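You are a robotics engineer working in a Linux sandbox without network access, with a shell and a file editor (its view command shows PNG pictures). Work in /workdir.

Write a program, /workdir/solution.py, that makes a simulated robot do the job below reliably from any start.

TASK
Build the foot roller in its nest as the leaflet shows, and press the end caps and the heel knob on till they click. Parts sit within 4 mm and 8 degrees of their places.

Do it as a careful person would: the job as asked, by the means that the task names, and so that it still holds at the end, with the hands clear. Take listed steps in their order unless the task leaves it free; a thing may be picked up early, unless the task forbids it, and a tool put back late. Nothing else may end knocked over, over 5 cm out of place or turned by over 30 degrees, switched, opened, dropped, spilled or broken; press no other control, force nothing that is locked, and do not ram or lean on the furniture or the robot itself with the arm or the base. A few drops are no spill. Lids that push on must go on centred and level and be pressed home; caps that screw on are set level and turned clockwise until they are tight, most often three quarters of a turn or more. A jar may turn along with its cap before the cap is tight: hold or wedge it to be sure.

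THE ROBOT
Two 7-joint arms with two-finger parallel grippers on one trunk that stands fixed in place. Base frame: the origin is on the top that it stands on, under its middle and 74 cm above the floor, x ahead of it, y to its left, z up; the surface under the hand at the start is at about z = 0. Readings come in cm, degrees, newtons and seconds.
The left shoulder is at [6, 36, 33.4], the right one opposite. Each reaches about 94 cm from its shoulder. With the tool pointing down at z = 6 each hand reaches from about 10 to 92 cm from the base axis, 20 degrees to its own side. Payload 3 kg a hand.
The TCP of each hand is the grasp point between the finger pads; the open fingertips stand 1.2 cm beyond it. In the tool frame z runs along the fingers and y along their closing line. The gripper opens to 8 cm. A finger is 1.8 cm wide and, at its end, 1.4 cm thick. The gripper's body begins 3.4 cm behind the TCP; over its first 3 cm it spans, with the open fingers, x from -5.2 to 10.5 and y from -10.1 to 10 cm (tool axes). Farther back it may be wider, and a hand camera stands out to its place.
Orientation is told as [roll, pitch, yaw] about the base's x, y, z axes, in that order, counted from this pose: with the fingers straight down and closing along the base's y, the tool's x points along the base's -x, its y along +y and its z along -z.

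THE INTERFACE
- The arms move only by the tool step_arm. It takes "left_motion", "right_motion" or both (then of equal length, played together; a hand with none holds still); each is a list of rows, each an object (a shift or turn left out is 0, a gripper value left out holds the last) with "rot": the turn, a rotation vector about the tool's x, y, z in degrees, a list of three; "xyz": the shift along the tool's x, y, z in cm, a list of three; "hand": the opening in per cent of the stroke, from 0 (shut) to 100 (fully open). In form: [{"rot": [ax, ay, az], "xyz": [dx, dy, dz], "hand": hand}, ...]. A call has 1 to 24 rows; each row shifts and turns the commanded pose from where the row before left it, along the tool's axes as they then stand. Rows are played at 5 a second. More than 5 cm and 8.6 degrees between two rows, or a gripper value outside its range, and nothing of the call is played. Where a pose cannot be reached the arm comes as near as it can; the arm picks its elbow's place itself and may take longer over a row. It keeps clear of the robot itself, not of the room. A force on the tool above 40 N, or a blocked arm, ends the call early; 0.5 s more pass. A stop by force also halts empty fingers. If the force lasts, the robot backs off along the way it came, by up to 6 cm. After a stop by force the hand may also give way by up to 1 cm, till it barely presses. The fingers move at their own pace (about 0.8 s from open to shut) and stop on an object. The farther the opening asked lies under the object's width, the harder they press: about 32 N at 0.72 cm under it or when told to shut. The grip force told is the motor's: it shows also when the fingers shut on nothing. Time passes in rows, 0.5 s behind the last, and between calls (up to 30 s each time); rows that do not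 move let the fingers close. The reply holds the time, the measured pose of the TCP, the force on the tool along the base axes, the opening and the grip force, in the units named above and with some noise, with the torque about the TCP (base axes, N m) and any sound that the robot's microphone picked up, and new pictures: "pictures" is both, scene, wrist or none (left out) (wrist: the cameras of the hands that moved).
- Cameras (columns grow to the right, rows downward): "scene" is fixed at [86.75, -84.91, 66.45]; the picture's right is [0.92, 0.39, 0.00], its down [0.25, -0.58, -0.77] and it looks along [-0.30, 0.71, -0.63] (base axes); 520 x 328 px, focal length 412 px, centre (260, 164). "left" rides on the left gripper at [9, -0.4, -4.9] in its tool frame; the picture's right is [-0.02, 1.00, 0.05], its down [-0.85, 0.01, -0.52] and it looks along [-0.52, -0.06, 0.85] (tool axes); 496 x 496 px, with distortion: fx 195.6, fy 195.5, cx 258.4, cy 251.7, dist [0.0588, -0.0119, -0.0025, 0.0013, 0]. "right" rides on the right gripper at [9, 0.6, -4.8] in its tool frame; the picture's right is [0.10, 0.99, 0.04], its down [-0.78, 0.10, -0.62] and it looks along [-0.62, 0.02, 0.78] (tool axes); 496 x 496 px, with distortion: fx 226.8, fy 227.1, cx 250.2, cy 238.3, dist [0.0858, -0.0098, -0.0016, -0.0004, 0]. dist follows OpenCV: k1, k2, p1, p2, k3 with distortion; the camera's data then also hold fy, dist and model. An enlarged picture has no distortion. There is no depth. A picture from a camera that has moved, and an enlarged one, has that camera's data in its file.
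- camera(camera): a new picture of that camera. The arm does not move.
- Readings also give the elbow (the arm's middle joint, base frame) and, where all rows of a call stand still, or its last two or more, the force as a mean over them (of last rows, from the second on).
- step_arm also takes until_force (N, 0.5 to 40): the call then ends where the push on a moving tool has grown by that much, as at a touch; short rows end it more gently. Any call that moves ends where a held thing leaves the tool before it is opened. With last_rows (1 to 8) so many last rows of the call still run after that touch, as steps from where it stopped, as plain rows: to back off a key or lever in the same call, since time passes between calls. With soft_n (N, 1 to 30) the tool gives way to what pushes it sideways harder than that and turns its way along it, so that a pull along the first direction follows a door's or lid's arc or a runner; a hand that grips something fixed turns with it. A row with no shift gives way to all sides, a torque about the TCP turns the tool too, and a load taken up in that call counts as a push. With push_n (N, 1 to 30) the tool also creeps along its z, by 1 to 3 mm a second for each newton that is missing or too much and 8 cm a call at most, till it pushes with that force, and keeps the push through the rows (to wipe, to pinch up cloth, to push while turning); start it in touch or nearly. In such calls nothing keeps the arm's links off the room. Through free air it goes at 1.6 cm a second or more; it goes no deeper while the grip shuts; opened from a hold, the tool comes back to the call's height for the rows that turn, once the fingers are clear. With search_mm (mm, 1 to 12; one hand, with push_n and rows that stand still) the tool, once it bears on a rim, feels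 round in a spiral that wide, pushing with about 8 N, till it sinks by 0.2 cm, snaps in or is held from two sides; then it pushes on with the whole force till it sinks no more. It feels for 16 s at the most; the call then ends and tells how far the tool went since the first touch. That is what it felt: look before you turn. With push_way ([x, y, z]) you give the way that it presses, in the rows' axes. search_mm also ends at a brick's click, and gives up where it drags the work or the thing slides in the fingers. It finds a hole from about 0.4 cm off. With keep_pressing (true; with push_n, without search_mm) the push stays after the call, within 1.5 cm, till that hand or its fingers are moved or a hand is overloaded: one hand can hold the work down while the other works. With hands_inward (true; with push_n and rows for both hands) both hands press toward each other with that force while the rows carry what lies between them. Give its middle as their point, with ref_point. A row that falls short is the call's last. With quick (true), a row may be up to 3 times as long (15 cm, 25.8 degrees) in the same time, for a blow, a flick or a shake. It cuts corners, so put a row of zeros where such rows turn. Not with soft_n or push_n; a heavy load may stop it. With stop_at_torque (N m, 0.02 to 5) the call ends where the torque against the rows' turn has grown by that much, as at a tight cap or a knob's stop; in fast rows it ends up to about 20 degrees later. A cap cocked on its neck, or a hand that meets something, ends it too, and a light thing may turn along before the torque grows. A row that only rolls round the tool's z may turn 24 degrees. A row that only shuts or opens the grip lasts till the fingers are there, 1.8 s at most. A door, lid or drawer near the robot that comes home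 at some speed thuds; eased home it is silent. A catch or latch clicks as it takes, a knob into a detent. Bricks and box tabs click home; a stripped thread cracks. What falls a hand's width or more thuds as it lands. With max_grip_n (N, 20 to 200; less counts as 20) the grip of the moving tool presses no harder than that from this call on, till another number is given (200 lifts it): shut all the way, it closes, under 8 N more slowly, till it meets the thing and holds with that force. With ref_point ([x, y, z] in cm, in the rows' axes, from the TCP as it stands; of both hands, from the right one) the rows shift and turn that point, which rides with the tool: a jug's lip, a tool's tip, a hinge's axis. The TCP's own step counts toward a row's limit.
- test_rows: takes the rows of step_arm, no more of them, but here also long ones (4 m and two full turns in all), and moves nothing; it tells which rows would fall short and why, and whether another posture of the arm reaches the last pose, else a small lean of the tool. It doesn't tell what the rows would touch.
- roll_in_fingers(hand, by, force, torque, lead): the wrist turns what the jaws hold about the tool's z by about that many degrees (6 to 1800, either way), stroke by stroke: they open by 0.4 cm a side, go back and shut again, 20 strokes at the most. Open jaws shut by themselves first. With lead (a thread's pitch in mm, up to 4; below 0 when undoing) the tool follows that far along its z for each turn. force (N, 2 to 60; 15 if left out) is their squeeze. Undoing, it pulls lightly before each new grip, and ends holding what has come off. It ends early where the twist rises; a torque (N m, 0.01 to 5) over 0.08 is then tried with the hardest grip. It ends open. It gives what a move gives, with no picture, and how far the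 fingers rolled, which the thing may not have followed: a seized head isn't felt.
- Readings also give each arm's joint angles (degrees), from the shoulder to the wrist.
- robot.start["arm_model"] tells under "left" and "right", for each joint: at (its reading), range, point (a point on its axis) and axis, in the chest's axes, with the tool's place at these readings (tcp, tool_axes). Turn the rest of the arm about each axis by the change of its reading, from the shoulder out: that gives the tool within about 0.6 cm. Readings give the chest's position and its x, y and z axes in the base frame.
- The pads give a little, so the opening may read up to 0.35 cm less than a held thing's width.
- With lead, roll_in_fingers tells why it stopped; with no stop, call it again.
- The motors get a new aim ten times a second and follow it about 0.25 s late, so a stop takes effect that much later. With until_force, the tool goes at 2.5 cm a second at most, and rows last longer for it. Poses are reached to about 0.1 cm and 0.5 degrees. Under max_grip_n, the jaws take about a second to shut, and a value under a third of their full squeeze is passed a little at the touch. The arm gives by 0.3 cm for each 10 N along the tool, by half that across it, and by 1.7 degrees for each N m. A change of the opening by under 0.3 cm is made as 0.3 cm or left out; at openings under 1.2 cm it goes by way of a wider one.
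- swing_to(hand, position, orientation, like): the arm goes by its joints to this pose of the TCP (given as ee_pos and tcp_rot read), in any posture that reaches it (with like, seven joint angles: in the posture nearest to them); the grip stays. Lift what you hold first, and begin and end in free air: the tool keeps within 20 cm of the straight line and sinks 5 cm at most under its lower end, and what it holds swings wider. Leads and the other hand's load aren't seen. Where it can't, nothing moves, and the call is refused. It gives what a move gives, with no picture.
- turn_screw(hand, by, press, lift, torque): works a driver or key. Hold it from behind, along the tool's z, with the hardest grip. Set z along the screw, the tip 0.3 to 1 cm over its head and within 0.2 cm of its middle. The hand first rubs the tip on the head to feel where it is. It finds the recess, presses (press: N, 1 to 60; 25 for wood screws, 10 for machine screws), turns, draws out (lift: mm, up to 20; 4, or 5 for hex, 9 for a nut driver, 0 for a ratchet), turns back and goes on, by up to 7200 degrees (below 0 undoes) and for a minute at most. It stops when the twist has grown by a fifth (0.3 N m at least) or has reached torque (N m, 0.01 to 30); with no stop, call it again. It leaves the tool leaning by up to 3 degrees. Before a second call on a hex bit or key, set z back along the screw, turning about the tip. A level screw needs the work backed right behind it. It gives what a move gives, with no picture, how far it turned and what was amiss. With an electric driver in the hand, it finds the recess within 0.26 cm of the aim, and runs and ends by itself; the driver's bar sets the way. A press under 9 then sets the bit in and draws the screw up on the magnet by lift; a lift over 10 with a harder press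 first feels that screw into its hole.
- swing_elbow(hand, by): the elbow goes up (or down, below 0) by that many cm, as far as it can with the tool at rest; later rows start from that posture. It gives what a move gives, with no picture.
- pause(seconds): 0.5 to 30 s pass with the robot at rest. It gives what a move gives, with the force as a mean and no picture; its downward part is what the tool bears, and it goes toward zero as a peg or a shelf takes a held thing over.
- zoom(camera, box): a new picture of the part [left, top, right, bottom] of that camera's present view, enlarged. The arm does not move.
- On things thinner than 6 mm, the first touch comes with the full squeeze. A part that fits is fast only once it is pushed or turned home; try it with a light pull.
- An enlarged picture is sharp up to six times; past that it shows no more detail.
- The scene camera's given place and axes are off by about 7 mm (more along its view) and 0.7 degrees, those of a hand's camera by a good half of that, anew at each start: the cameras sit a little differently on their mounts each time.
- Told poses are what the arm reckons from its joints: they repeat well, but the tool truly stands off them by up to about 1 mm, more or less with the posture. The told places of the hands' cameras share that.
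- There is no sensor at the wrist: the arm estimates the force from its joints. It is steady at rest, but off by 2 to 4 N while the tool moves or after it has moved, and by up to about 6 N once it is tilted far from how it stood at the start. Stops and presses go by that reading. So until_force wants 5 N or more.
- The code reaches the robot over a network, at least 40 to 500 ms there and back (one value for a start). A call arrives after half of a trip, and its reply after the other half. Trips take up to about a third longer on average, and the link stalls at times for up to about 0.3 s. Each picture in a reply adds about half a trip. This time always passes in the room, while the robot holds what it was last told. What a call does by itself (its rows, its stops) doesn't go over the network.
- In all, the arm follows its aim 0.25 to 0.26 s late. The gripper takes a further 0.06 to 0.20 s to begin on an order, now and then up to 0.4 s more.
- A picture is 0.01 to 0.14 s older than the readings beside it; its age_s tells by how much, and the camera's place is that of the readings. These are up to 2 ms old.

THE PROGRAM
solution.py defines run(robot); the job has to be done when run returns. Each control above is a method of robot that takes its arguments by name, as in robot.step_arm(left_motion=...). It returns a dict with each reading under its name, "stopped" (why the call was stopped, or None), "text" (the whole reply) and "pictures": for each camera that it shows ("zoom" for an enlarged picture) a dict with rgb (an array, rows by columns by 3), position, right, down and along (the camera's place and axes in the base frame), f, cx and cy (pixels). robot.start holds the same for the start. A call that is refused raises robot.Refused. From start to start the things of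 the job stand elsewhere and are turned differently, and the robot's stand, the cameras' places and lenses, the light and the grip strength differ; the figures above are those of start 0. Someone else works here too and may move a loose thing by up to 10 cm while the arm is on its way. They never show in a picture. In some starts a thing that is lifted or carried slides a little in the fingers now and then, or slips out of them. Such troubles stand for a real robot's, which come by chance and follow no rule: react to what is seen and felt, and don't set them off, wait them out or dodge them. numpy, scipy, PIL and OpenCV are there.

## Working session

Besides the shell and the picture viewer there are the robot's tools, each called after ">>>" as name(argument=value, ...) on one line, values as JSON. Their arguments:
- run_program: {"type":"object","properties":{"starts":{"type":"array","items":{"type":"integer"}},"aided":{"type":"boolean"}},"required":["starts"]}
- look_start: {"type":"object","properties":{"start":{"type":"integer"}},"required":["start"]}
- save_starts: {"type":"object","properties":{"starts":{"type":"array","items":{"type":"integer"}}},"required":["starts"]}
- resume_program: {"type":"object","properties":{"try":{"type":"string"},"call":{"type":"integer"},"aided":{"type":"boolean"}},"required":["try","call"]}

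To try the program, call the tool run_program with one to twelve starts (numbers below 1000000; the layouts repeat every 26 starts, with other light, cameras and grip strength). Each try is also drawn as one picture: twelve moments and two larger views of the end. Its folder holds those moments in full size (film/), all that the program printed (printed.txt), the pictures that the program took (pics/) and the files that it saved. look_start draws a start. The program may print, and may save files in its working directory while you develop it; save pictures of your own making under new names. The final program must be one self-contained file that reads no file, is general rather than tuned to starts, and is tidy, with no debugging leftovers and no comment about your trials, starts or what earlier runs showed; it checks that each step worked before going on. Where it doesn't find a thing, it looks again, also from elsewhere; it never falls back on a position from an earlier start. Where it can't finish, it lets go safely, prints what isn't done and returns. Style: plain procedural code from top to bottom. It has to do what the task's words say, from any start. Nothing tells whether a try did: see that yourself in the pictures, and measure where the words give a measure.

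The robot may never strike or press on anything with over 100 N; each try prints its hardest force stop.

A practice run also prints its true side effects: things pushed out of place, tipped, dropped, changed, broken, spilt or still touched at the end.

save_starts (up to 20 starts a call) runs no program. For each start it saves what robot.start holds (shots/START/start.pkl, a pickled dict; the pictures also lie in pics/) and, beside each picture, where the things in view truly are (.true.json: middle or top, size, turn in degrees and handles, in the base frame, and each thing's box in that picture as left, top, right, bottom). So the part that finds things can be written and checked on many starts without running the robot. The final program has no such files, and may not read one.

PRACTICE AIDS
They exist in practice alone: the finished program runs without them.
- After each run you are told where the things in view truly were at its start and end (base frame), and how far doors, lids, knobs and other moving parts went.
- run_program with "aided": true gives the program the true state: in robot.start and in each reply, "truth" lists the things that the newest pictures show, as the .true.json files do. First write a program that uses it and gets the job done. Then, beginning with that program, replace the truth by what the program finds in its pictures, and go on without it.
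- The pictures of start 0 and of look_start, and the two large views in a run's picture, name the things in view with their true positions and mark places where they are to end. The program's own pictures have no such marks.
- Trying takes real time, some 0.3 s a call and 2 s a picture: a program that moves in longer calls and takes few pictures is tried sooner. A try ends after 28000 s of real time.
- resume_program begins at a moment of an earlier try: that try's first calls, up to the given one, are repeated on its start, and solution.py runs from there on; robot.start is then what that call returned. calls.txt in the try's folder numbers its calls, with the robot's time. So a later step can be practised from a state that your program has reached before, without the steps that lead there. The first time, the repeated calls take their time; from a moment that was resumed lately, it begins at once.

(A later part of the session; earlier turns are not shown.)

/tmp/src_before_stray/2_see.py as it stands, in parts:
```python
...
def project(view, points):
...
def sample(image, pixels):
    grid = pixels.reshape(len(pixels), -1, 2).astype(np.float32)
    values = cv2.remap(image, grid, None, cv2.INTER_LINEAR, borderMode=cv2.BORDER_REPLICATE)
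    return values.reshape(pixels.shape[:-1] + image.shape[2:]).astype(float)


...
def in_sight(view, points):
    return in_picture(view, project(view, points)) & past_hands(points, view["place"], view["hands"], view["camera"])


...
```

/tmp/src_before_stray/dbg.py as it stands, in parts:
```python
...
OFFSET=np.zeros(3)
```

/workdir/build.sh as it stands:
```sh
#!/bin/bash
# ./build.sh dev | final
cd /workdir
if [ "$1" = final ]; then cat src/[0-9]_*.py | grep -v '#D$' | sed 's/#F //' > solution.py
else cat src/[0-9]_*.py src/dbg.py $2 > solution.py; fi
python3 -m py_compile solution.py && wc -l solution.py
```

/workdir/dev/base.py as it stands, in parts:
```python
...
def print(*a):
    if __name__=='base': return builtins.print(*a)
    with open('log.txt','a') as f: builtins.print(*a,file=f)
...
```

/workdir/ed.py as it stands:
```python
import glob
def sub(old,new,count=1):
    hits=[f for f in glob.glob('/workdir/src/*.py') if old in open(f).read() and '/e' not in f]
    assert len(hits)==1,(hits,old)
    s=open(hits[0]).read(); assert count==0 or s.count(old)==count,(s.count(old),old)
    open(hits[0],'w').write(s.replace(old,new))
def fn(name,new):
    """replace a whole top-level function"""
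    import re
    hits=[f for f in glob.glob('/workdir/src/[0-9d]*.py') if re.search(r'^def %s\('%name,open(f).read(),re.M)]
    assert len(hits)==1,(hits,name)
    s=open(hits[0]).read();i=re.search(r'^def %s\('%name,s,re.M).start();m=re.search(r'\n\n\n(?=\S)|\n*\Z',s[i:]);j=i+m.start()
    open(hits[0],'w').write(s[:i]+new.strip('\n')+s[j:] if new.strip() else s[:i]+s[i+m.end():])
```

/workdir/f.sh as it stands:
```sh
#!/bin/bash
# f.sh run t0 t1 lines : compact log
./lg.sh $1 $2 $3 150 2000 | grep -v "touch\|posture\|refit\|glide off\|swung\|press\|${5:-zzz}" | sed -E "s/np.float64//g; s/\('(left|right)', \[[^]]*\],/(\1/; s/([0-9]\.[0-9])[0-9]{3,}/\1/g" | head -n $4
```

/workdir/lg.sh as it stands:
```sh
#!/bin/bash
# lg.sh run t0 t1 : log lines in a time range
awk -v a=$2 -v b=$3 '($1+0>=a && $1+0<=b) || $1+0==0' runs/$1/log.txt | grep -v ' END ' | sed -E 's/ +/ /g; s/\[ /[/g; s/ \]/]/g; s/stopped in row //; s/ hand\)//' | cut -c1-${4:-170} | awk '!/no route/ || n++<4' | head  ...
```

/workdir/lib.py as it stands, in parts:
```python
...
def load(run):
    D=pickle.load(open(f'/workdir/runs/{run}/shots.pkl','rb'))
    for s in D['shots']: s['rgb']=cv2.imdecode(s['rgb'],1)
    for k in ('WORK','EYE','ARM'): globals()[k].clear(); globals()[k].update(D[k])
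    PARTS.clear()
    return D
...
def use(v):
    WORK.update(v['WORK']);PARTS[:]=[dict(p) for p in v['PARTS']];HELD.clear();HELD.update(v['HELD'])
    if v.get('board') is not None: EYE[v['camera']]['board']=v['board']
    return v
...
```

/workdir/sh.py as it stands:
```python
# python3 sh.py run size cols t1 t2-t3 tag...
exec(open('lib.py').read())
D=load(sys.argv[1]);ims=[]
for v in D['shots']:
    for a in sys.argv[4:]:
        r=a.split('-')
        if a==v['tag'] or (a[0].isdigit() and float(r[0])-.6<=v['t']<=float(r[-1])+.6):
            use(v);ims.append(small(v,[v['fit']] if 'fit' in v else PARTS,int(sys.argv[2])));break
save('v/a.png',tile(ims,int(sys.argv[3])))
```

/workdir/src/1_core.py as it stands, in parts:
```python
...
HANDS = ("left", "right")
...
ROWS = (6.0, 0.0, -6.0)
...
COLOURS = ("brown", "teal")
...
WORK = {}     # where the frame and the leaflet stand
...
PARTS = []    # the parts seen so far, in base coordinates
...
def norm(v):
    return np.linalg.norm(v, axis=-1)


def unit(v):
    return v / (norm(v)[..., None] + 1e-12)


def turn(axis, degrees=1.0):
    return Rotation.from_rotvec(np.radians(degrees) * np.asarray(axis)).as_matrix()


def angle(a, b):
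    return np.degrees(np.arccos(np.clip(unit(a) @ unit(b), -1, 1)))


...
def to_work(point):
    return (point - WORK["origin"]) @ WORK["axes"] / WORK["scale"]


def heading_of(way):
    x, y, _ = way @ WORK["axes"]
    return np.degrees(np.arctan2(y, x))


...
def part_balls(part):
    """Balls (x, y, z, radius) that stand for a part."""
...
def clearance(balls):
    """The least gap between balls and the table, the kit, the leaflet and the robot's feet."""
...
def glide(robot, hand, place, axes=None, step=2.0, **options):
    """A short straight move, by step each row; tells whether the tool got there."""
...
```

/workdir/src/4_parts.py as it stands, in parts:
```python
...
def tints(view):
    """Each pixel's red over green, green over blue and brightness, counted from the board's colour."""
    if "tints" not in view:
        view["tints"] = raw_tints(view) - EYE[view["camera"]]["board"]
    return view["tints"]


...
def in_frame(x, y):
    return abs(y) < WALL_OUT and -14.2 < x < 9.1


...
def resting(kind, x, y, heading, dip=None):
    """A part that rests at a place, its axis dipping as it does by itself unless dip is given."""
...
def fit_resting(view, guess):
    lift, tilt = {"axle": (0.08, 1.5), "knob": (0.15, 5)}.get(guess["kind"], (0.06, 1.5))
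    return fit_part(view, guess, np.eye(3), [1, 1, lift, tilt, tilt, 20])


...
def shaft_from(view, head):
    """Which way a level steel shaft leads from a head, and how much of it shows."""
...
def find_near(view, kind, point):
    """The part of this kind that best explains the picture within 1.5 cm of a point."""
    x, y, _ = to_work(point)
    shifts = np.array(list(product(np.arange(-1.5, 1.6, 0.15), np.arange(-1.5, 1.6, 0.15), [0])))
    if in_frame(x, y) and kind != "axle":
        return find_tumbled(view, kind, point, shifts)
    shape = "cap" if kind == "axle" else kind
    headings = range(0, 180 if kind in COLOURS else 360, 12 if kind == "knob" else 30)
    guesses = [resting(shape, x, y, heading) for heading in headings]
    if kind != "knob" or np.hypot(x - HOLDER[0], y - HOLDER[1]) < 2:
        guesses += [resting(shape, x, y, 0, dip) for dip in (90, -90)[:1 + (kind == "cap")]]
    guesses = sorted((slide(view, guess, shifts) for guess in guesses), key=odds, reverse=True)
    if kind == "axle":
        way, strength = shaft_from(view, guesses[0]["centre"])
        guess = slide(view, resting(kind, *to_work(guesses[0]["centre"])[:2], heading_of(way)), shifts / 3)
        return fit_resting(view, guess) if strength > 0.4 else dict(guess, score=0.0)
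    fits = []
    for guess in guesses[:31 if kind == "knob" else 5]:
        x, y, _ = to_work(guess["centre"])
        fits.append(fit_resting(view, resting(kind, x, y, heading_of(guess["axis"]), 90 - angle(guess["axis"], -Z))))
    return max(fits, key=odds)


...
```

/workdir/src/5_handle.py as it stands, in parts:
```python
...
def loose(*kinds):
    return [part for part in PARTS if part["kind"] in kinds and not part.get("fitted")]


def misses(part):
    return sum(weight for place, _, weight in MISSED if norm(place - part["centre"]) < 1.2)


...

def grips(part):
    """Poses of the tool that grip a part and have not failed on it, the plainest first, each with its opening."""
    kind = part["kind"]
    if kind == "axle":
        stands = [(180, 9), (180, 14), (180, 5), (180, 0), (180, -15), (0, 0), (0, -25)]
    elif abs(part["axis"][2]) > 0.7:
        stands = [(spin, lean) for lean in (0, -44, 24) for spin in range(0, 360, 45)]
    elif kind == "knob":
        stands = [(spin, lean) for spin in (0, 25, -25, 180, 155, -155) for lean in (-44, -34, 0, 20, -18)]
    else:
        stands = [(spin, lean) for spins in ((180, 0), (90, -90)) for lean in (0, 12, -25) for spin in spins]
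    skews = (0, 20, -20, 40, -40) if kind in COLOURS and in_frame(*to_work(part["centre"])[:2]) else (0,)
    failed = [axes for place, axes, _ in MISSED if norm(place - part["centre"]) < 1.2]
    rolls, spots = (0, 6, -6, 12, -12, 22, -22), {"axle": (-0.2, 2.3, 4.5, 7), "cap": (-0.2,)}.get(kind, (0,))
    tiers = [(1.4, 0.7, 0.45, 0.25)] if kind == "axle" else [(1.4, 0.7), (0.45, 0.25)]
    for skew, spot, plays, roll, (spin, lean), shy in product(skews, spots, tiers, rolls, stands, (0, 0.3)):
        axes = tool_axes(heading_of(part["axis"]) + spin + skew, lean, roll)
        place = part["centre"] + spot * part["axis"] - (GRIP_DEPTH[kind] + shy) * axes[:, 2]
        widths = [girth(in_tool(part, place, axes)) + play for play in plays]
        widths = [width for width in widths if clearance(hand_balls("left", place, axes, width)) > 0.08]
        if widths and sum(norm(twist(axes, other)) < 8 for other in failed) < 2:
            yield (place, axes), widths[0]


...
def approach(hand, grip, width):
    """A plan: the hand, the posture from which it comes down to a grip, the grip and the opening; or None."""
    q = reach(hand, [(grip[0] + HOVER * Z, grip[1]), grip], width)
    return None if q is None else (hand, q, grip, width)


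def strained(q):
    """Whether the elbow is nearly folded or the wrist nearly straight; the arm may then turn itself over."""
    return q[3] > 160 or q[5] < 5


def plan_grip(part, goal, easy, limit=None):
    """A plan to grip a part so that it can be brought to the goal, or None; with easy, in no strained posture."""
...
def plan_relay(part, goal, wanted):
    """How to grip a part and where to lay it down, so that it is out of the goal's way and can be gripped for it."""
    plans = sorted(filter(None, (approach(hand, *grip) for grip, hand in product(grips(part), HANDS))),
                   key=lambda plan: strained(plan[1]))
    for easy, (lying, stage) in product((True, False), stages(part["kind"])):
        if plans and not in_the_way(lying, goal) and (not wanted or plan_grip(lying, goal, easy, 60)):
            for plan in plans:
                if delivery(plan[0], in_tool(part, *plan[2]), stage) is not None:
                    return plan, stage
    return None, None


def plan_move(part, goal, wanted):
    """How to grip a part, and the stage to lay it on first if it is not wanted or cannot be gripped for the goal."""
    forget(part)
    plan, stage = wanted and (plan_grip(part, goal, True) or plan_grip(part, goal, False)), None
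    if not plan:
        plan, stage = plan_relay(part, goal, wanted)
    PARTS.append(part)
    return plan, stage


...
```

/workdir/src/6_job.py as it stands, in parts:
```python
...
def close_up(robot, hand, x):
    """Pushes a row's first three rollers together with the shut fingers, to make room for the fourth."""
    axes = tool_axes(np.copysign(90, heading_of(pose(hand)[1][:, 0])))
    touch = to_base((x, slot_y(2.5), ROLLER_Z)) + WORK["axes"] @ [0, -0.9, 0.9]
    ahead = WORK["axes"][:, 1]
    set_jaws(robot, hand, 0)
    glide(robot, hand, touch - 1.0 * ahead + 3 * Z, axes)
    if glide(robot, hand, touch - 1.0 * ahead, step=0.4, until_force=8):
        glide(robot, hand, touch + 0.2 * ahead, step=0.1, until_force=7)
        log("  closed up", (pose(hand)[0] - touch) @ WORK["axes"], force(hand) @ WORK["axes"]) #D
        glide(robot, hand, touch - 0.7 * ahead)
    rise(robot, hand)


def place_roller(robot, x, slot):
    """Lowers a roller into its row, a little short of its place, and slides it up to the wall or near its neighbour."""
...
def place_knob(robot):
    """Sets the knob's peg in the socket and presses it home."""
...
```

```bash
cd /workdir; ./odd.sh 037_start87 037_start35 | cut -c1-140;  ./f.sh 037_start87 1330 1600 30 "END" | cut -c1-140
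```

```text
== 037_start87 snaps 2 grips 20 closes 21 lowered 12 pushed 3 surveys 14 F 42.9
503.1 would fall short left 1 19 [19. -30. 26. 157. 14. 51. 48.] [72. 44. 0. 92. 0. 43. 112.] row 13, 14 (row 13: the arm would meet the oth
503.1 would fall short left 0 18 [19. -30. 26. 157. 14. 51. 48.] [72. 44. 0. 92. 0. 43. 112.] row 17, 18 (row 17: the arm would meet the oth
503.1 would fall short left 0 19 [19. -30. 26. 157. 14. 51. 48.] [72. 44. 0. 92. 0. 43. 112.] row 17, 18 (row 17: the arm would meet the oth
503.1 would fall short left 0 18 [19. -30. 26. 157. 14. 51. 48.] [72. 44. 0. 92. 0. 43. 112.] row 17, 18 (row 17: the arm would meet the oth
509.3 would fall short left 1 12 [44. 22. 17. 117. 1. 41. 85.] [72. 44. 0. 92. 0. 43. 112.] row 6, 7, 8, 9, 10, 11, 12 (row 6: the arm would
509.3 would fall short left 0 8 [44. 22. 17. 117. 1. 41. 85.] [72. 44. 0. 92. 0. 43. 112.] row 7, 8 (row 7: the arm would meet the other arm
509.3 would fall short left 0 9 [44. 22. 17. 117. 1. 41. 85.] [72. 44. 0. 92. 0. 43. 112.] row 7 (row 7: the arm would meet the other arm; s
509.3 would fall short left 0 10 [44. 22. 17. 117. 1. 41. 85.] [72. 44. 0. 92. 0. 43. 112.] row 8, 9, 10 (row 8: the arm would meet the othe
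509.3 would fall short left 0 14 [44. 22. 17. 117. 1. 41. 85.] [72. 44. 0. 92. 0. 43. 112.] row 10, 11, 12, 13, 14 (row 10: the arm would me
509.3 would fall short left 0 11 [44. 22. 17. 117. 1. 41. 85.] [72. 44. 0. 92. 0. 43. 112.] row 8, 9, 10, 11 (row 8: the arm would meet the 
509.3 would fall short left 0 16 [44. 22. 17. 117. 1. 41. 85.] [72. 44. 0. 92. 0. 43. 112.] row 10, 12, 13, 14, 15, 16 (row 10: the arm woul
509.3 would fall short left 0 13 [44. 22. 17. 117. 1. 41. 85.] [72. 44. 0. 92. 0. 43. 112.] row 7, 8 (row 7: the arm would meet the other ar
509.3 would fall short left 0 19 [44. 22. 17. 117. 1. 41. 85.] [72. 44. 0. 92. 0. 43. 112.] row 19 (row 19: the arm would meet the other arm
509.3 would fall short left 0 14 [44. 22. 17. 117. 1. 41. 85.] [72. 44. 0. 92. 0. 43. 112.] row 8, 9 (row 8: the arm would meet the other ar
509.3 would fall short left 0 14 [44. 22. 17. 117. 1. 41. 85.] [72. 44. 0. 92. 0. 43. 112.] row 13, 14 (row 13: the arm would meet the other
509.3 would fall short left 0 20 [44. 22. 17. 117. 1. 41. 85.] [72. 44. 0. 92. 0. 43. 112.] row 13, 14, 15, 16, 17, 18, 19, 20 (row 13: the 
509.3 would fall short left 0 16 [44. 22. 17. 117. 1. 41. 85.] [72. 44. 0. 92. 0. 43. 112.] row 15, 16 (row 15: the arm would meet the other
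509.3 would fall short left 0 20 [44. 22. 17. 117. 1. 41. 85.] [72. 44. 0. 92. 0. 43. 112.] row 19, 20 (row 19: the arm would meet the other
509.3 would fall short left 0 17 [44. 22. 17. 117. 1. 41. 85.] [72. 44. 0. 92. 0. 43. 112.] row 15, 17 (row 15: the arm would meet the other
517.3 would fall short left 1 12 [44. 36. 12. 77. -2. 68. 89.] [72. 44. 0. 92. 0. 43. 112.] row 9, 10, 11, 12 (row 9: the arm would meet the
533.1 would fall short left 1 19 [29. -28. 17. 157. 2. 51. 59.] [72. 44. 0. 92. 0. 43. 112.] row 13, 14 (row 13: the arm would meet the othe
533.1 would fall short left 0 18 [29. -28. 17. 157. 2. 51. 59.] [72. 44. 0. 92. 0. 43. 112.] row 17, 18 (row 17: the arm would meet the othe
533.1 would fall short left 0 19 [29. -28. 17. 157. 2. 51. 59.] [72. 44. 0. 92. 0. 43. 112.] row 17, 18 (row 17: the arm would meet the othe
533.1 would fall short left 0 18 [29. -28. 17. 157. 2. 51. 59.] [72. 44. 0. 92. 0. 43. 112.] row 17, 18 (row 17: the arm would meet the othe
== 037_start35 snaps 0 grips 13 closes 21 lowered 11 pushed 2 surveys 313 F 41.9
255.0 !! stopped in row 9 (left hand): the held thing left the tool; the commanded pose is now the measured one
256.6 !! stopped in row 9 (left hand): the held thing left the tool; the commanded pose is now the measured one thud, thud
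256.6 LOST left teal [6.31 -16.69 7.65]
433.7 no route right [50. -9. 13. 157. 35. 60. -31.] [-131. -28. -24. 167. -20. 75. -135.]
463.9 no route right [-120. -30. -36. 166. -24. 77. -130.] [140. 4. -0. 140. -12. 70. -71.]
479.4 no route right [-87. -29. 11. 150. 6. 58. -51.] [140. 4. -0. 140. -12. 70. -71.]
633.3 posture left [68. 42. -0. 97. 0. 41. 100.] [86. 44. -21. 96. 22. 44. 88.] [-0.05 -0. 0.01] 0.25
671.4 !! stopped in row 1 (left hand): the force on the tool passed its limit at 40 N (the readings are from after the stop); the commanded 
746.2 close left axle [-9.26 12.73 1.25] h89 d0 s0.00 err [0.28 -0.13 -0.03 -1. 90. ]
768.0 close left axle [-9.22 12.75 1.25] h89 d0 s0.00 err [0.32 -0.11 -0.03 -1. 90. ]
809.5 inspect axle 0.87 [-0.1 0. 0.17] [0.2 0. 1. ] guess err [-0.06 0.01 -0.55 17.87 93. ] 2.07
811.1 tip 0 [-0.06 -0. -0.94] 0.5 err [0.03 -0.01 -0.03 17.66 93. ]
903.0 would fall short left 1 17 [18. -30. 26. 158. 14. 51. 49.] [74. 44. -2. 93. 2. 43. 114.] row 16, 17 (row 16: the arm would meet the ot
903.0 would fall short left 0 18 [18. -30. 26. 158. 14. 51. 49.] [74. 44. -2. 93. 2. 43. 114.] row 17, 18 (row 17: the arm would meet the ot
903.0 would fall short left 0 19 [18. -30. 26. 158. 14. 51. 49.] [74. 44. -2. 93. 2. 43. 114.] row 17, 18 (row 17: the arm would meet the ot
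903.0 would fall short left 0 19 [18. -30. 26. 158. 14. 51. 49.] [74. 44. -2. 93. 2. 43. 114.] row 17, 18, 19 (row 17: the arm would meet th
909.0 would fall short left 1 12 [44. 21. 17. 118. 2. 41. 87.] [74. 44. -2. 93. 2. 43. 114.] row 6, 7, 8, 9, 10, 11, 12 (row 6: the arm woul
909.0 would fall short left 0 8 [44. 21. 17. 118. 2. 41. 87.] [74. 44. -2. 93. 2. 43. 114.] row 7 (row 7: the arm would meet the other arm; 
909.0 would fall short left 0 9 [44. 21. 17. 118. 2. 41. 87.] [74. 44. -2. 93. 2. 43. 114.] row 7, 8 (row 7: the arm would meet the other ar
909.0 would fall short left 0 10 [44. 21. 17. 118. 2. 41. 87.] [74. 44. -2. 93. 2. 43. 114.] row 7, 8, 9, 10 (row 7: the arm would meet the 
909.0 would fall short left 0 14 [44. 21. 17. 118. 2. 41. 87.] [74. 44. -2. 93. 2. 43. 114.] row 9, 10 (row 9: the arm would meet the other 
909.0 would fall short left 0 11 [44. 21. 17. 118. 2. 41. 87.] [74. 44. -2. 93. 2. 43. 114.] row 8, 9, 10, 11 (row 8: the arm would meet the
909.0 would fall short left 0 16 [44. 21. 17. 118. 2. 41. 87.] [74. 44. -2. 93. 2. 43. 114.] row 10, 11 (row 10: the arm would meet the othe
909.0 would fall short left 0 13 [44. 21. 17. 118. 2. 41. 87.] [74. 44. -2. 93. 2. 43. 114.] row 7, 8, 9 (row 7: the arm would meet the othe
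1343.6 close right cap [2.14 14.99 1.1] h90 d-0 s0.87 err None
1349.9 grip 2.07 2.14 42.8 [-0.3 -0.5 0.4] [0.07 0.09 0.02]
1357.1 inspect cap 0.79 [0.15 0.02 0.07] [0. -0. -0.8] guess err None 2.04
1361.3 back 0 0 90 [35. 37. 0. 103. 0. 40. -112.]
1377.2 slipped on [0.05 -0.25 0.15] [-1.65 -1.08 0.2]
1385.8 !! None snap
1391.3 let go cap [0.02 -8.37 3.03] h90 d0 s0.79
1413.3 review right []
1436.4 survey left ('knob', 'cap') (-4, 39) [('knob', 1), ('cap', 1)]
1436.4 fetch cap [5.17 45.09 0.58] h9 d-0 s0.96 None None 4.14
1444.0 survey left ('knob', 'cap') (-4, 39) [('knob', 1), ('cap', 1)]
1444.0 fetch cap [5.19 45.09 0.58] h9 d-0 s0.96 None None 4.21
1451.7 survey left ('knob', 'cap') (-4, 39) [('knob', 1), ('cap', 1)]
1451.7 fetch cap [5.18 45.05 0.58] h9 d-0 s0.96 None None 4.09
1507.0 cpu 166.02
```

```bash
cd /workdir && ./f.sh 037_start35 235 300 14 "END" | cut -c1-140; ./lg.sh 037_start35 625 830 150 40 | grep -v "refit\|review"| cut -c1-150; grep -c "fall short" runs/037*/log.txt; grep "cap \[" runs/037_start87/log.txt | head -8 | cut -c1-100; python3 sh.py 037_start35 248 5 640-770
```

```text
 243.9 close left teal [6.41 -19.78 1.68] h86 d0 s0.79 err [-0.01 0.11 -0.09 -1.53 90.]
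 250.8 grip 3.39 3.38 41.8 [-2.2 0.4 0.3] [0.06 0.02 -0.06]
 255.0 !! 9 (left: the held thing left the tool; the commanded pose is now the measured one 
 256.6 !! 9 (left: the held thing left the tool; the commanded pose is now the measured one thud, thud
 256.6 LOST left teal [6.31 -16.69 7.65]
 279.3 survey right ('teal',) ((6.3), (-16.6)) [('teal', 5)]
 289.0 survey right ('teal',) ((6.3), (-16.6)) [('teal', 5)]
 298.7 survey right ('teal',) (-4, -18) [('teal', 5)]
 633.3 posture left [68. 42. -0. 97. 0. 41. 100.] [86. 44. -21. 96. 22. 44. 88.] [-0.05 -0. 0.01] 0.25
 634.5 close left teal [6.21 -24.73 1.68] h90 d0 s0.82 err [-0.04 0.08 -0.08 -0.43 90.]
 640.7 grip 3.39 3.38 42.0 [-0.3 -0.9 1.2] [0.04 -0.03 -0.08]
 652.0 inspect teal 0.8 [-0.05 0.01 -0.05] [0. 0. 2.9] guess err [-0.06 0.01 0.07 -3.3 90.] 3.39
 657.7 lowered -1.98 [6.01 -1.91 3.] [-0.1 -1.9 1.7]
 660.8 let go teal [5.97 -1.52 2.95] h-90 d-0 s0.80
 670.6 closed up [0.01 -0.04 0.05] [0.4 -6.93 1.4]
 671.4 !! 1 (left: the force on the tool passed its limit at 40 N (the readings are from after the stop); the commanded pose is now the measured one 
 673.2 fetch brown [-7.31 -25.65 1.71] h85 d-0 s0.79 ('left', [71, 25, 0, 128, 0, 27, 99], [0.0, 0.0, -1.0], 4.86) None 0.86
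 683.0 posture left [71. 25. 0. 128. 0. 27. 99.] [92. 26. -20. 128. 19. 28. 86.] [0.05 0.09 -0.] 1.74
 684.4 close left brown [-7.21 -25.71 1.74] h85 d0 s0.86 err [0. 0.05 -0.03 -0.52 90.]
 691.1 grip 3.39 3.46 41.8 [0.6 -0.6 2.2] [-0.02 0. 0.04]
 702.4 inspect brown 0.77 [-0.06 0.01 -0.03] [0. -0. 2.2] guess err [0.06 0.03 -0.02 9. 90.] 3.39
 708.2 lowered -4.37 [6. -4.33 2.78] [-0.2 -0.2 1.1]
 709.1 let go brown [6. -4.33 2.78] h-90 d0 s0.77
 730.2 survey left ('axle', 'knob', 'cap') (-8, 21) [('axle', 3), ('knob', 1), ('cap', 3)]
 730.2 fetch axle [-9.43 12.84 1.24] h90 d0 s0.75 ('left', [33, 28, -2, 125, -17, 24, 79], [0.0, 0.16, -0.99], 2.84) None 1.53
 746.2 close left axle [-9.26 12.73 1.25] h89 d0 s0.00 err [0.28 -0.13 -0.03 -1. 90.]
 755.2 survey left ('axle',) (np.float64(-9.427821649643422), np.float64(12.836339717006302)) [('axle', 3)]
 755.2 fetch axle [-9.4 12.93 1.2] h90 d2 s0.68 ('left', [33, 28, -2, 125, -17, 24, 79], [0.0, 0.16, -0.99], 2.84) None 1.57
 768.0 close left axle [-9.22 12.75 1.25] h89 d0 s0.00 err [0.32 -0.11 -0.03 -1. 90.]
 777.3 survey left ('axle',) (np.float64(-9.400833870803831), np.float64(12.926629617983561)) [('axle', 3)]
 777.3 fetch axle [-13.27 12.92 1.24] h91 d0 s0.67 ('left', [31, 24, -3, 132, -20, 21, 81], [-0.0, 0.16, -0.99], 2.84) None 1.54
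 790.1 close left axle [-13.26 12.81 1.29] h90 d-0 s0.75 err [0. -0.08 0.07 -0.15 90.]
 796.4 grip 2.07 2.14 42.0 [-0.3 -0.7 1.] [-0.04 -0.04 -0.03]
 809.5 inspect axle 0.87 [-0.1 0. 0.17] [0.2 0. 1.] guess err [-0.06 0.01 -0.55 17.87 93.] 2.07
 811.1 tip 0 [-0.06 -0. -0.94] 0.5 err [0.03 -0.01 -0.03 17.66 93.]
 824.9 pushed [0. 0. 0.] [6.02 8.07 3.02] [-0.26 4.93 -1.7]
 826.3 let go axle [6.02 8.07 3.02] h-90 d0 s0.87
runs/037_start35/log.txt:80
runs/037_start87/log.txt:80
 153.9     cap [-5.42 35.4   1.09] h-89 d-0 s0.95
 153.9     cap [ 0.42 35.39  1.08] h-83 d-0 s0.94
 153.9     cap [ 6.21 35.37  1.08] h-89 d-0 s0.93
1121.2 fetch cap [ 6.11 35.46  1.08] h-90 d-1 s0.93 ('left', [26, 67, -3, 55, -25, 47, -106], [-0.0,
1131.1   close left cap [ 6.18 35.48  1.1 ] h-90 d0 s0.98 err [-0.06  0.08  0.03  0.02 90.  ]
1155.9   let go cap [ 2.09 15.08  1.44] h90 d0 s0.89
1157.7 fetch cap [ 2.09 15.08  1.44] h90 d0 s0.89 ('right', [31, 41, 0, 99, 0, 41, -2], [0.0, 0.0, -
1179.0   close right cap [ 2.14 15.11  1.11] h88 d-0 s0.99 err [ 0.08 -0.1   0.03 -0.01 90.  ]
```

View /workdir/v/a.png

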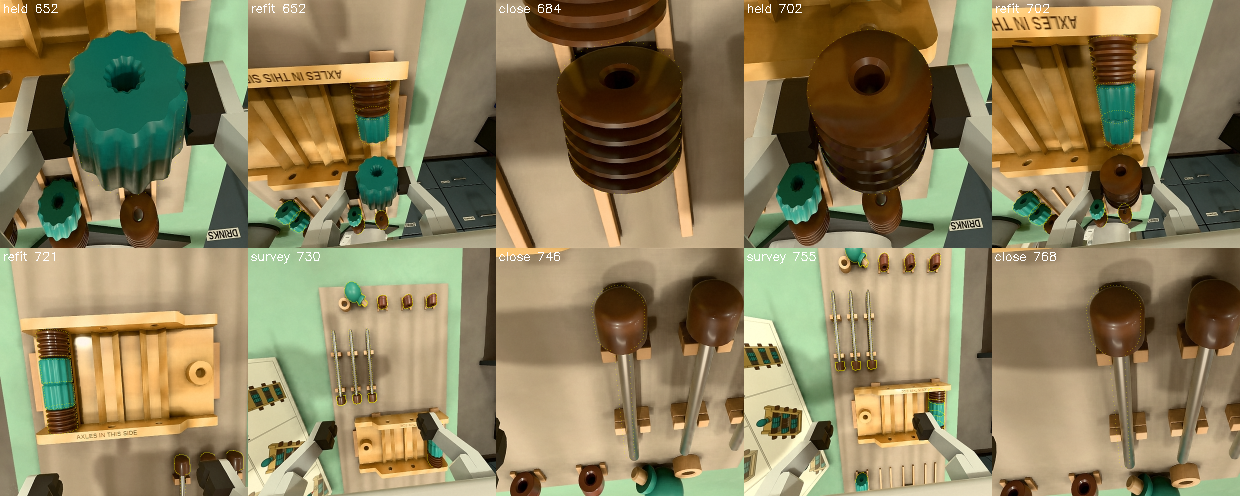

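```bash
cd /workdir && ls runs/037_start35 | head; grep -nE " 6(6[5-9]|7[0-3])\.[0-9]" runs/037_start35/calls.txt | cut -c1-220 | head; awk '$1>655&&$1<674' runs/037_start35/log.txt | cut -c1-260; cat dev/t_plan.py; cat mkres.py
```

```text
calls.txt
film
film.png
log.txt
pics
printed.txt
shots.pkl
solution.py
335:335 665.2 s step_arm
336:336 667.4 s step_arm
337:337 670.6 s step_arm
338:338 671.4 s step_arm
339:339 673.2 s step_arm
 657.7   lowered -1.98 [ 6.01 -1.91  3.  ] [-0.1 -1.9  1.7]
 660.8   let go teal [ 5.97 -1.52  2.95] h-90 d-0 s0.80
 670.6   closed up [ 0.01 -0.04  0.05] [ 0.4  -6.93  1.4 ]
 671.4    !! stopped in row 1 (left hand): the force on the tool passed its limit at 40 N (the readings are from after the stop); the commanded pose is now the measured one 
 673.2 fetch brown [ -7.31 -25.65   1.71] h85 d-0 s0.79 ('left', [71, 25, 0, 128, 0, 27, 99], [0.0, 0.0, -1.0], 4.86) None 0.86
exec(open('lib.py').read())
from multiprocessing import Pool
import os
ZN={'rollers':(COLOURS,(-4,-26),(18,13)),'axles':(('axle',),(-8,20),(18,13)),'caps':(('knob','cap'),(-4,39),(18,13))}
GO={};OFFSET=np.zeros(3)
def fetch(robot,kind,goal): GO['g']=goal
def survey(*a): pass
def one(n):
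    D=load14(n);f='dev/parts%d.pkl'%n
    if os.path.exists(f): PARTS[:]=pickle.load(open(f,'rb'))
    else:
        for t in ZN: find_parts([v for v in D['shots'] if v['tag']==t][0],*ZN[t])
        pickle.dump(PARTS,open(f,'wb'))
    out='%d yaw %.0f'%(n,-heading_of(X))
    for p in list(PARTS):
        k=p['kind']
        if k in COLOURS: place_roller(None,k,ROWS[len(out)%3],3)
        else: {'axle':place_axle,'cap':place_cap}[k](None,ROWS[len(out)%3]) if k!='knob' else place_knob(None)
        t=time.process_time();plan,stage=plan_move(p,GO['g'],True);t=time.process_time()-t
        if k in COLOURS and plan and not stage and plan[0]=='right' and plan[2][1][2,2]<-.99: continue
        out+=' | %s%s %s'%(k[0],to_work(p['centre'])[:2].round().astype(int) if not plan or k=='knob' else '',plan and plan[0][0]+'%d'%angle(plan[2][1][:,2],-Z)+(' STR' if strained(plan[1]) else ''))+(' S' if stage else '')+(' %.0fs'%t if t>3 else '')
    return out
for r in Pool(2).map(one,N14): print(r)
# python3 mkres.py run t 'python body of build'  -> src/e11.py, prints the call number
import sys,pickle,base64,zlib,numpy as np
run,t,body=sys.argv[1],float(sys.argv[2]),sys.argv[3]
D=pickle.load(open(f'runs/{run}/shots.pkl','rb'));v=[s for s in D['shots'] if s['t']<=t+.05][-1]
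E={h:{k:(np.zeros_like(x) if k=='rgb' else x) for k,x in e.items() if k!='tints'} for h,e in D['EYE'].items()}
W=dict(v['WORK']);W.pop('lost',None)
blob=base64.b64encode(zlib.compress(pickle.dumps(dict(WORK=W,EYE=E,ARM=D['ARM'],HELD=v['HELD'],PARTS=v['PARTS'])))).decode()
open('src/e11.py','w').write(f'''

def run(robot):
    import base64,zlib
    S=pickle.loads(zlib.decompress(base64.b64decode("{blob}")))
    for k in ('WORK','EYE','ARM','HELD'): globals()[k].update(S[k])
    PARTS[:]=S['PARTS']; note(robot.pause(seconds=0.5))
    for h in HANDS: ORDERED[h]=pose(h)
    def go(robot):
        {body}
    print(guarded(robot,go)); withdraw(robot); final(robot)
''')
print([l for l in open(f'runs/{run}/calls.txt') if l[0].isdigit() and float(l.split()[1])<=t+.05][-2:])
```

```bash
cd /workdir && cat > dev/t_shaft.py <<'EOF'
exec(open('lib.py').read())
from multiprocessing import Pool
def shaft2(view, head):
    ways = np.array([turn(Z, degrees) @ X for degrees in range(360)])
    points = head + ways[:, None] * np.linspace(1.8, 15.5, 28)[:, None] * WORK["scale"]
    across = unit(np.cross(ways[:, None], points - view["place"]))
    left, *core, right = [sample(tints(view), project(view, points + d * across)) for d in (-0.8, -0.2, 0, 0.2, 0.8)]
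    core=np.array(core)
    W=np.array([1,1,.4])
    differs = np.minimum(norm((core - left)*W), norm((core - right)*W))
    seen = in_sight(view, points)
    steel = ((differs / 0.12).clip(0, 1) * (-core[...,:2].sum(-1) / 0.12).clip(0, 1)).max(0) * seen
    strength = gaussian_filter1d(steel.sum(1) / (seen.sum(1) + 4), 1, mode="wrap")
    return ways[strength.argmax()], strength.max()
def one(r):
    D=load(r);R={}
    for v in D['shots']:
        P=[]
        if v['tag']=='close' and v['guess']['kind']=='axle': use(v);P=[('close',v['fit'])]
        if v['tag']=='survey' and 'cap' in v['kinds']: use(v);P=[(p['kind'],p) for p in loose('cap',*v['kinds'][:1]) if p['kind']!='knob' and in_sight(v,p['centre'][None])[0]]
        for k,p in P:
            (w1,s1),(w2,s2)=shaft_from(v,p['centre']),shaft2(v,p['centre'])
            R.setdefault(k,[]).append((s1,s2,angle(w1,p['axis']),angle(w2,p['axis'])))
    return R
R=Pool(2).map(one,sys.argv[1:])
for k in('close','axle','cap'):
    a=np.array([x for r in R for x in r.get(k,[])]);print(k,len(a));print(np.percentile(a,[0,1,3,10,50,90,97,99,100],0).T[:2 if k=='cap' else 4])
EOF
python3 dev/t_shaft.py $(cat dev/full.txt) 037_start35
```

```text
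close 78
[[0.33 0.33 0.35 0.44 0.7  0.78 0.8  0.81 0.83]
 [0.54 0.55 0.57 0.61 0.8  0.83 0.84 0.85 0.85]
 [0.   0.   0.   0.25 0.53 1.01 2.06 2.36 2.41]
 [0.   0.   0.   0.22 0.51 1.01 2.32 2.71 3.48]]
axle 222
[[  0.43   0.49   0.55   0.75   0.84   0.86   0.86   0.87   0.87]
 [  0.54   0.58   0.66   0.82   0.86   0.87   0.87   0.87   0.87]
 [  0.02   0.06   0.11   0.16   0.41   0.88   2.93   3.04   3.16]
 [  0.02   0.06   0.11   0.16   0.41   0.89   2.93   3.04 179.55]]
cap 406
[[0.02 0.06 0.09 0.1  0.24 0.38 0.44 0.48 0.61]
 [0.05 0.08 0.15 0.19 0.3  0.48 0.56 0.59 0.68]]
```

```bash
cd /workdir && python3 mkres.py 037_start35 667.4 'h="left"; ahead=WORK["axes"][:,1]; touch = to_base((6, slot_y(2.5), ROLLER_Z)) + WORK["axes"] @ [0, -0.9, 0.9]; P=lambda: print(NOW["t"],to_work(pose(h)[0]),force(h)@WORK["axes"],joints(h),opening(h),str(NOW["stopped"])[:80],round(clearance(arm_balls(h,joints(h))),1)); P(); glide(robot, h, touch + 0.2 * ahead, step=0.1, until_force=7); P(); keep(snap(robot,h),"a"); print(rows_along(h,line_to(h,touch-.7*ahead,ORDERED[h][1],1))); glide(robot, h, touch - 0.7 * ahead); P(); keep(snap(robot,h),"a"); dump(robot); globals().update(withdraw=id,final=id)' && ./build.sh dev src/e11.py
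```

```text
['335 665.2 s step_arm\n', '336 667.4 s step_arm\n']
1835 solution.py
```

>>> resume_program(try="037_start35", call=336, aided=true)

```text
start 35: the program ran to its end; ended at 673 s after 5 calls; force stops 0; side effects: fr roller on the floor; the hand isn't clear of fr roller; picture: runs/038_start35/film.png
truly, at the start (base frame, cm): ribbed brown roller middle [26.9, -29.8, 2.1], turned -56.0 degrees; fluted teal roller middle [35.9, -24.1, 2.1], turned 120.0 degrees; fluted teal roller middle [28.4, -12.5, 2.1], turned 123.0 degrees; ribbed brown roller middle [32.1, -18.2, 2.1], turned -57.0 degrees; roller axle middle [62.0, 11.8, 1.6], turned 123.0 degrees; fluted teal roller middle [24.6, -6.6, 2.1], turned -57.0 degrees; ribbed brown roller middle [13.5, -13.8, 2.1], turned -63.0 degrees; ribbed brown roller middle [23.4, -15.7, 2.1], turned 118.0 degrees; fluted teal roller middle [31.7, -26.7, 2.1], turned -57.0 degrees; roller axle middle [59.9, 15.2, 1.6], turned 123.0 degrees; ribbed brown roller middle [19.2, -18.4, 2.1], turned 115.0 degrees; fluted teal roller middle [27.1, -21.5, 2.1], turned -60.0 degrees; fluted teal roller middle [19.6, -9.9, 2.1], turned 128.0 degrees; ribbed brown roller middle [22.1, -24.6, 2.1], turned -57.0 degrees; roller axle middle [57.7, 18.5, 1.6], turned 123.0 degrees; axle end cap middle [83.1, 6.5, 1.4], turned -57.0 degrees
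truly, at the end (base frame, cm): ribbed brown roller middle [26.9, -29.8, 2.1], turned -52.0 degrees; fluted teal roller middle [54.1, -11.9, 3.1], turned 123.0 degrees; ribbed brown roller middle [56.6, -10.3, 3.1], turned 123.0 degrees; roller axle middle [62.0, 11.8, 1.6], turned 123.0 degrees; fluted teal roller middle [24.6, -6.6, 2.0], turned -57.0 degrees; ribbed brown roller middle [13.5, -13.8, 2.1], turned -63.0 degrees; ribbed brown roller middle [23.4, -15.7, 2.1], turned 118.0 degrees; fluted teal roller middle [51.6, -13.5, 3.1], turned 123.0 degrees; roller axle middle [59.9, 15.2, 1.6], turned 123.0 degrees; ribbed brown roller middle [19.2, -18.4, 2.1], turned 118.0 degrees; fluted teal roller middle [27.1, -21.5, 2.1], turned -60.0 degrees; fluted teal roller middle [19.6, -9.9, 2.1], turned 128.0 degrees; ribbed brown roller middle [22.1, -24.6, 2.1], turned -57.0 degrees; roller axle middle [57.7, 18.5, 1.6], turned 123.0 degrees; axle end cap middle [83.1, 6.5, 1.4], turned -57.0 degrees; axle end cap middle [79.9, 11.5, 1.4], turned -50.0 degrees
668.5 [ 6.   -4.59  3.64] [-0.48 -1.48  2.4 ] [ 41.6  45.1   9.2  97.8 -10.8  37.9 -90.5] 0.0 None 9.7
671.5 [ 5.98 -3.66  3.62] [-0.57 -7.14  1.2 ] [ 40.8  45.2   9.3  97.5 -10.8  38.1 -91.4] 0.0 None 9.9
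[{'xyz': [-0.899995987518243, 0.0021833498265497802, -0.0015669826429265113], 'rot': [0.0, 0.0, 0.0]}]
672.4 [ 6.   -4.2   3.61] [1.08 0.37 0.9 ] [ 41.3  45.1   9.3  97.7 -10.9  37.9 -90.7] 0.0 None 9.8
None
```

```bash
cd /workdir && cat > /tmp/e.py <<'EOF'
from ed import *
sub('''        glide(robot, hand, touch - 0.7 * ahead)''','''        glide(robot, hand, touch - 0.7 * ahead, step=0.15)''')
sub('''        return fit_resting(view, guess) if strength > 0.4 else dict(guess, score=0.0)''','''        enough = 0.2 if norm(point - view["place"]) < 16 else 0.4
        return fit_resting(view, guess) if strength > enough else dict(guess, score=0.0)''')
sub('''        stands = [(spin, lean) for spins in ((180, 0), (90, -90)) for lean in (0, 12, -25) for spin in spins]
''','''        stands = [(spin, lean) for spins in ((180, 0), (90, -90)) for lean in (0, 12, -25, -44) for spin in spins]
''')
sub('''(plan_grip(part, goal, True) or plan_grip(part, goal, False))''','''(plan_grip(part, goal, misses(part) < 1.5) or plan_grip(part, goal, False))''')
EOF
PYTHONPATH=. python3 /tmp/e.py; cat > dev/t_moved.py <<'EOF'
exec(open('lib.py').read())
from multiprocessing import Pool
GO={};OFFSET=np.zeros(3)
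def fetch(robot,kind,goal): GO['g']=goal
def survey(*a): pass
RUNS={int(r.split('start')[1])%26:r for r in open('dev/full.txt').read().split()}
def setup(n):
    D=load(RUNS[n]);use([v for v in D['shots'] if v['tag']=='survey' and 'teal' in v['kinds']][0])
def goal_of(k,x):
    if k in COLOURS: place_roller(None,x,3)
    elif k=='knob': place_knob(None)
    else: {'axle':place_axle,'cap':place_cap}[k](None,x)
    return GO['g']
def one(n):
    setup(n);out='%d yaw %.0f at %s'%(n,-heading_of(X),WORK['origin'][:2].round());ALL=list(PARTS)
    for k,cnt in KINDS:
        rng=np.random.default_rng(n);done=0
        while done<cnt:
            c=[p for p in ALL if p['kind']==k];p=c[rng.integers(len(c))];a=rng.uniform(0,6.28)
            PARTS[:]=[q for q in ALL if q is not p and not (k in('cap','knob') and q['kind']=='axle') and not (k=='knob' and q['kind']=='cap')]
            x,y=to_work(p['centre'])[:2]+rng.uniform(6,10)*np.array([np.cos(a),np.sin(a)]);h=rng.uniform(0,360) if k!='axle' else 90+rng.uniform(-40,40)
            m=resting(k,x,y,h)
            if x>12.5 or in_frame(x,y) or clearance(part_balls(m)+[0,0,.5,0])<0: continue
            done+=1;PARTS.append(m);t=time.process_time();plan,stage=plan_move(m,goal_of(k,ROWS[done%3]),True);t=time.process_time()-t
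            if not plan: out+=' | %s(%.0f,%.0f) h%.0f base%s %.0fs'%(k,x,y,h,m['centre'][:2].round(),t)
    return out
if __name__=='__main__':
    KINDS=[(k,int(c)) for k,c in (a.split('=') for a in sys.argv[1:])]
    for r in Pool(2).imap(one,sorted(RUNS)): print(r,flush=True)
EOF
time python3 dev/t_moved.py cap=10 knob=6 teal=6
```

```text
0 yaw 2 at [ 62. -16.] | teal(-10,-29) h218 base[ 53. -45.] 2s
1 yaw 1 at [ 61. -23.]
2 yaw 55 at [55.  1.] | cap(-2,34) h310 base[27. 19.] 2s | knob(-21,38) h246 base[13.  6.] 3s
3 yaw 41 at [53. -4.]
4 yaw 32 at [56. -8.]
5 yaw 4 at [ 62. -20.] | teal(2,-23) h235 base[ 65. -41.] 2s
6 yaw -2 at [ 59. -19.] | teal(3,-23) h298 base[ 61. -42.] 2s
7 yaw -44 at [48. -3.] | cap(-3,34) h285 base[70. 24.] 2s
8 yaw 4 at [ 63. -22.]
9 yaw -57 at [49. -8.] | cap(6,38) h299 base[85.  8.] 3s | cap(8,43) h224 base[90. 10.] 4s
10 yaw 51 at [54. -3.]
11 yaw -40 at [54. -1.] | cap(12,42) h100 base[90. 23.] 3s
12 yaw 38 at [55. -2.] | cap(1,33) h65 base[35. 25.] 2s | teal(2,-30) h171 base[ 75. -25.] 2s
14 yaw 4 at [ 57. -14.] | teal(2,-22) h116 base[ 60. -35.] 2s
real	5m14.867s
user	9m55.744s
sys	0m0.510s
```

```bash
cd /workdir && cat > /tmp/e.py <<'EOF'
from ed import *
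sub('''    skews = (0, 20, -20, 40, -40) if kind in COLOURS and in_frame(*to_work(part["centre"])[:2]) else (0,)
''','')
sub('''for skew, spot, plays, roll, (spin, lean), shy in product(skews, spots,''','''for spot, plays, roll, (spin, lean), shy in product(spots,''')
sub('def grips(part):','def grips(part, skew=0):')
sub('''    plans = sorted(filter(None, (approach(hand, *grip) for grip, hand in product(grips(part), HANDS))),
                   key=lambda plan: strained(plan[1]))
''','''    for skew in (0, 20, -20, 40, -40):
        plans = sorted(filter(None, (approach(hand, *grip) for grip, hand in product(grips(part, skew), HANDS))),
                       key=lambda plan: strained(plan[1]))
        if plans:
            break
''')
EOF
PYTHONPATH=. python3 /tmp/e.py; cat > /tmp/t.py <<'EOF'
__name__='x'
exec(open('dev/t_moved.py').read())
for n,k,x,y,h in [(9,'cap',5.17,45.09,9),(9,'cap',8,43,224),(11,'cap',12,42,100),(11,'cap',5,45,9),(11,'cap',5,45,50),(2,'knob',-21,38,246),(9,'cap',6,38,299)]:
    setup(n);PARTS[:]=[p for p in PARTS if p['kind'] in COLOURS];m=resting(k,x,y,h);PARTS.append(m);t=time.process_time();plan,stage=plan_move(m,goal_of(k,0),True)
    print(n,k,plan and (plan[0],plan[1].round(),plan[2][1][:,2]),stage and (stage['way'][1],stage['axis']),round(time.process_time()-t))
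EOF
python3 /tmp/t.py; ./build.sh dev src/e10.py
```

```text
9 cap None None 7
9 cap None None 7
11 cap None None 6
11 cap ('left', array([ 15.,  65.,  -6.,  63., -51.,  50., -75.]), array([ 0.36,  0.59, -0.72])) (array([ 2.  , 15.  ,  1.19]), array([0., 1., 0.])) 3
11 cap ('left', array([   7.,   58.,   -3.,   78.,  -12.,   21., -153.]), array([ 0.42,  0.07, -0.91])) (array([ 2.  , 15.  ,  1.19]), array([0., 1., 0.])) 4
2 knob ('left', array([ 89.,   1., -11., 168.,  23.,  15., -49.]), array([-0.1 ,  0.03, -0.99])) (array([ 2.  , 15.  ,  1.89]), array([ 0.  ,  0.97, -0.24])) 6
9 cap ('left', array([  18.,   63.,    2.,   66.,    6.,   26., -195.]), array([ 0.37, -0.2 , -0.91])) (array([ 2.  , 15.  ,  1.19]), array([0., 1., 0.])) 4
1853 solution.py
```

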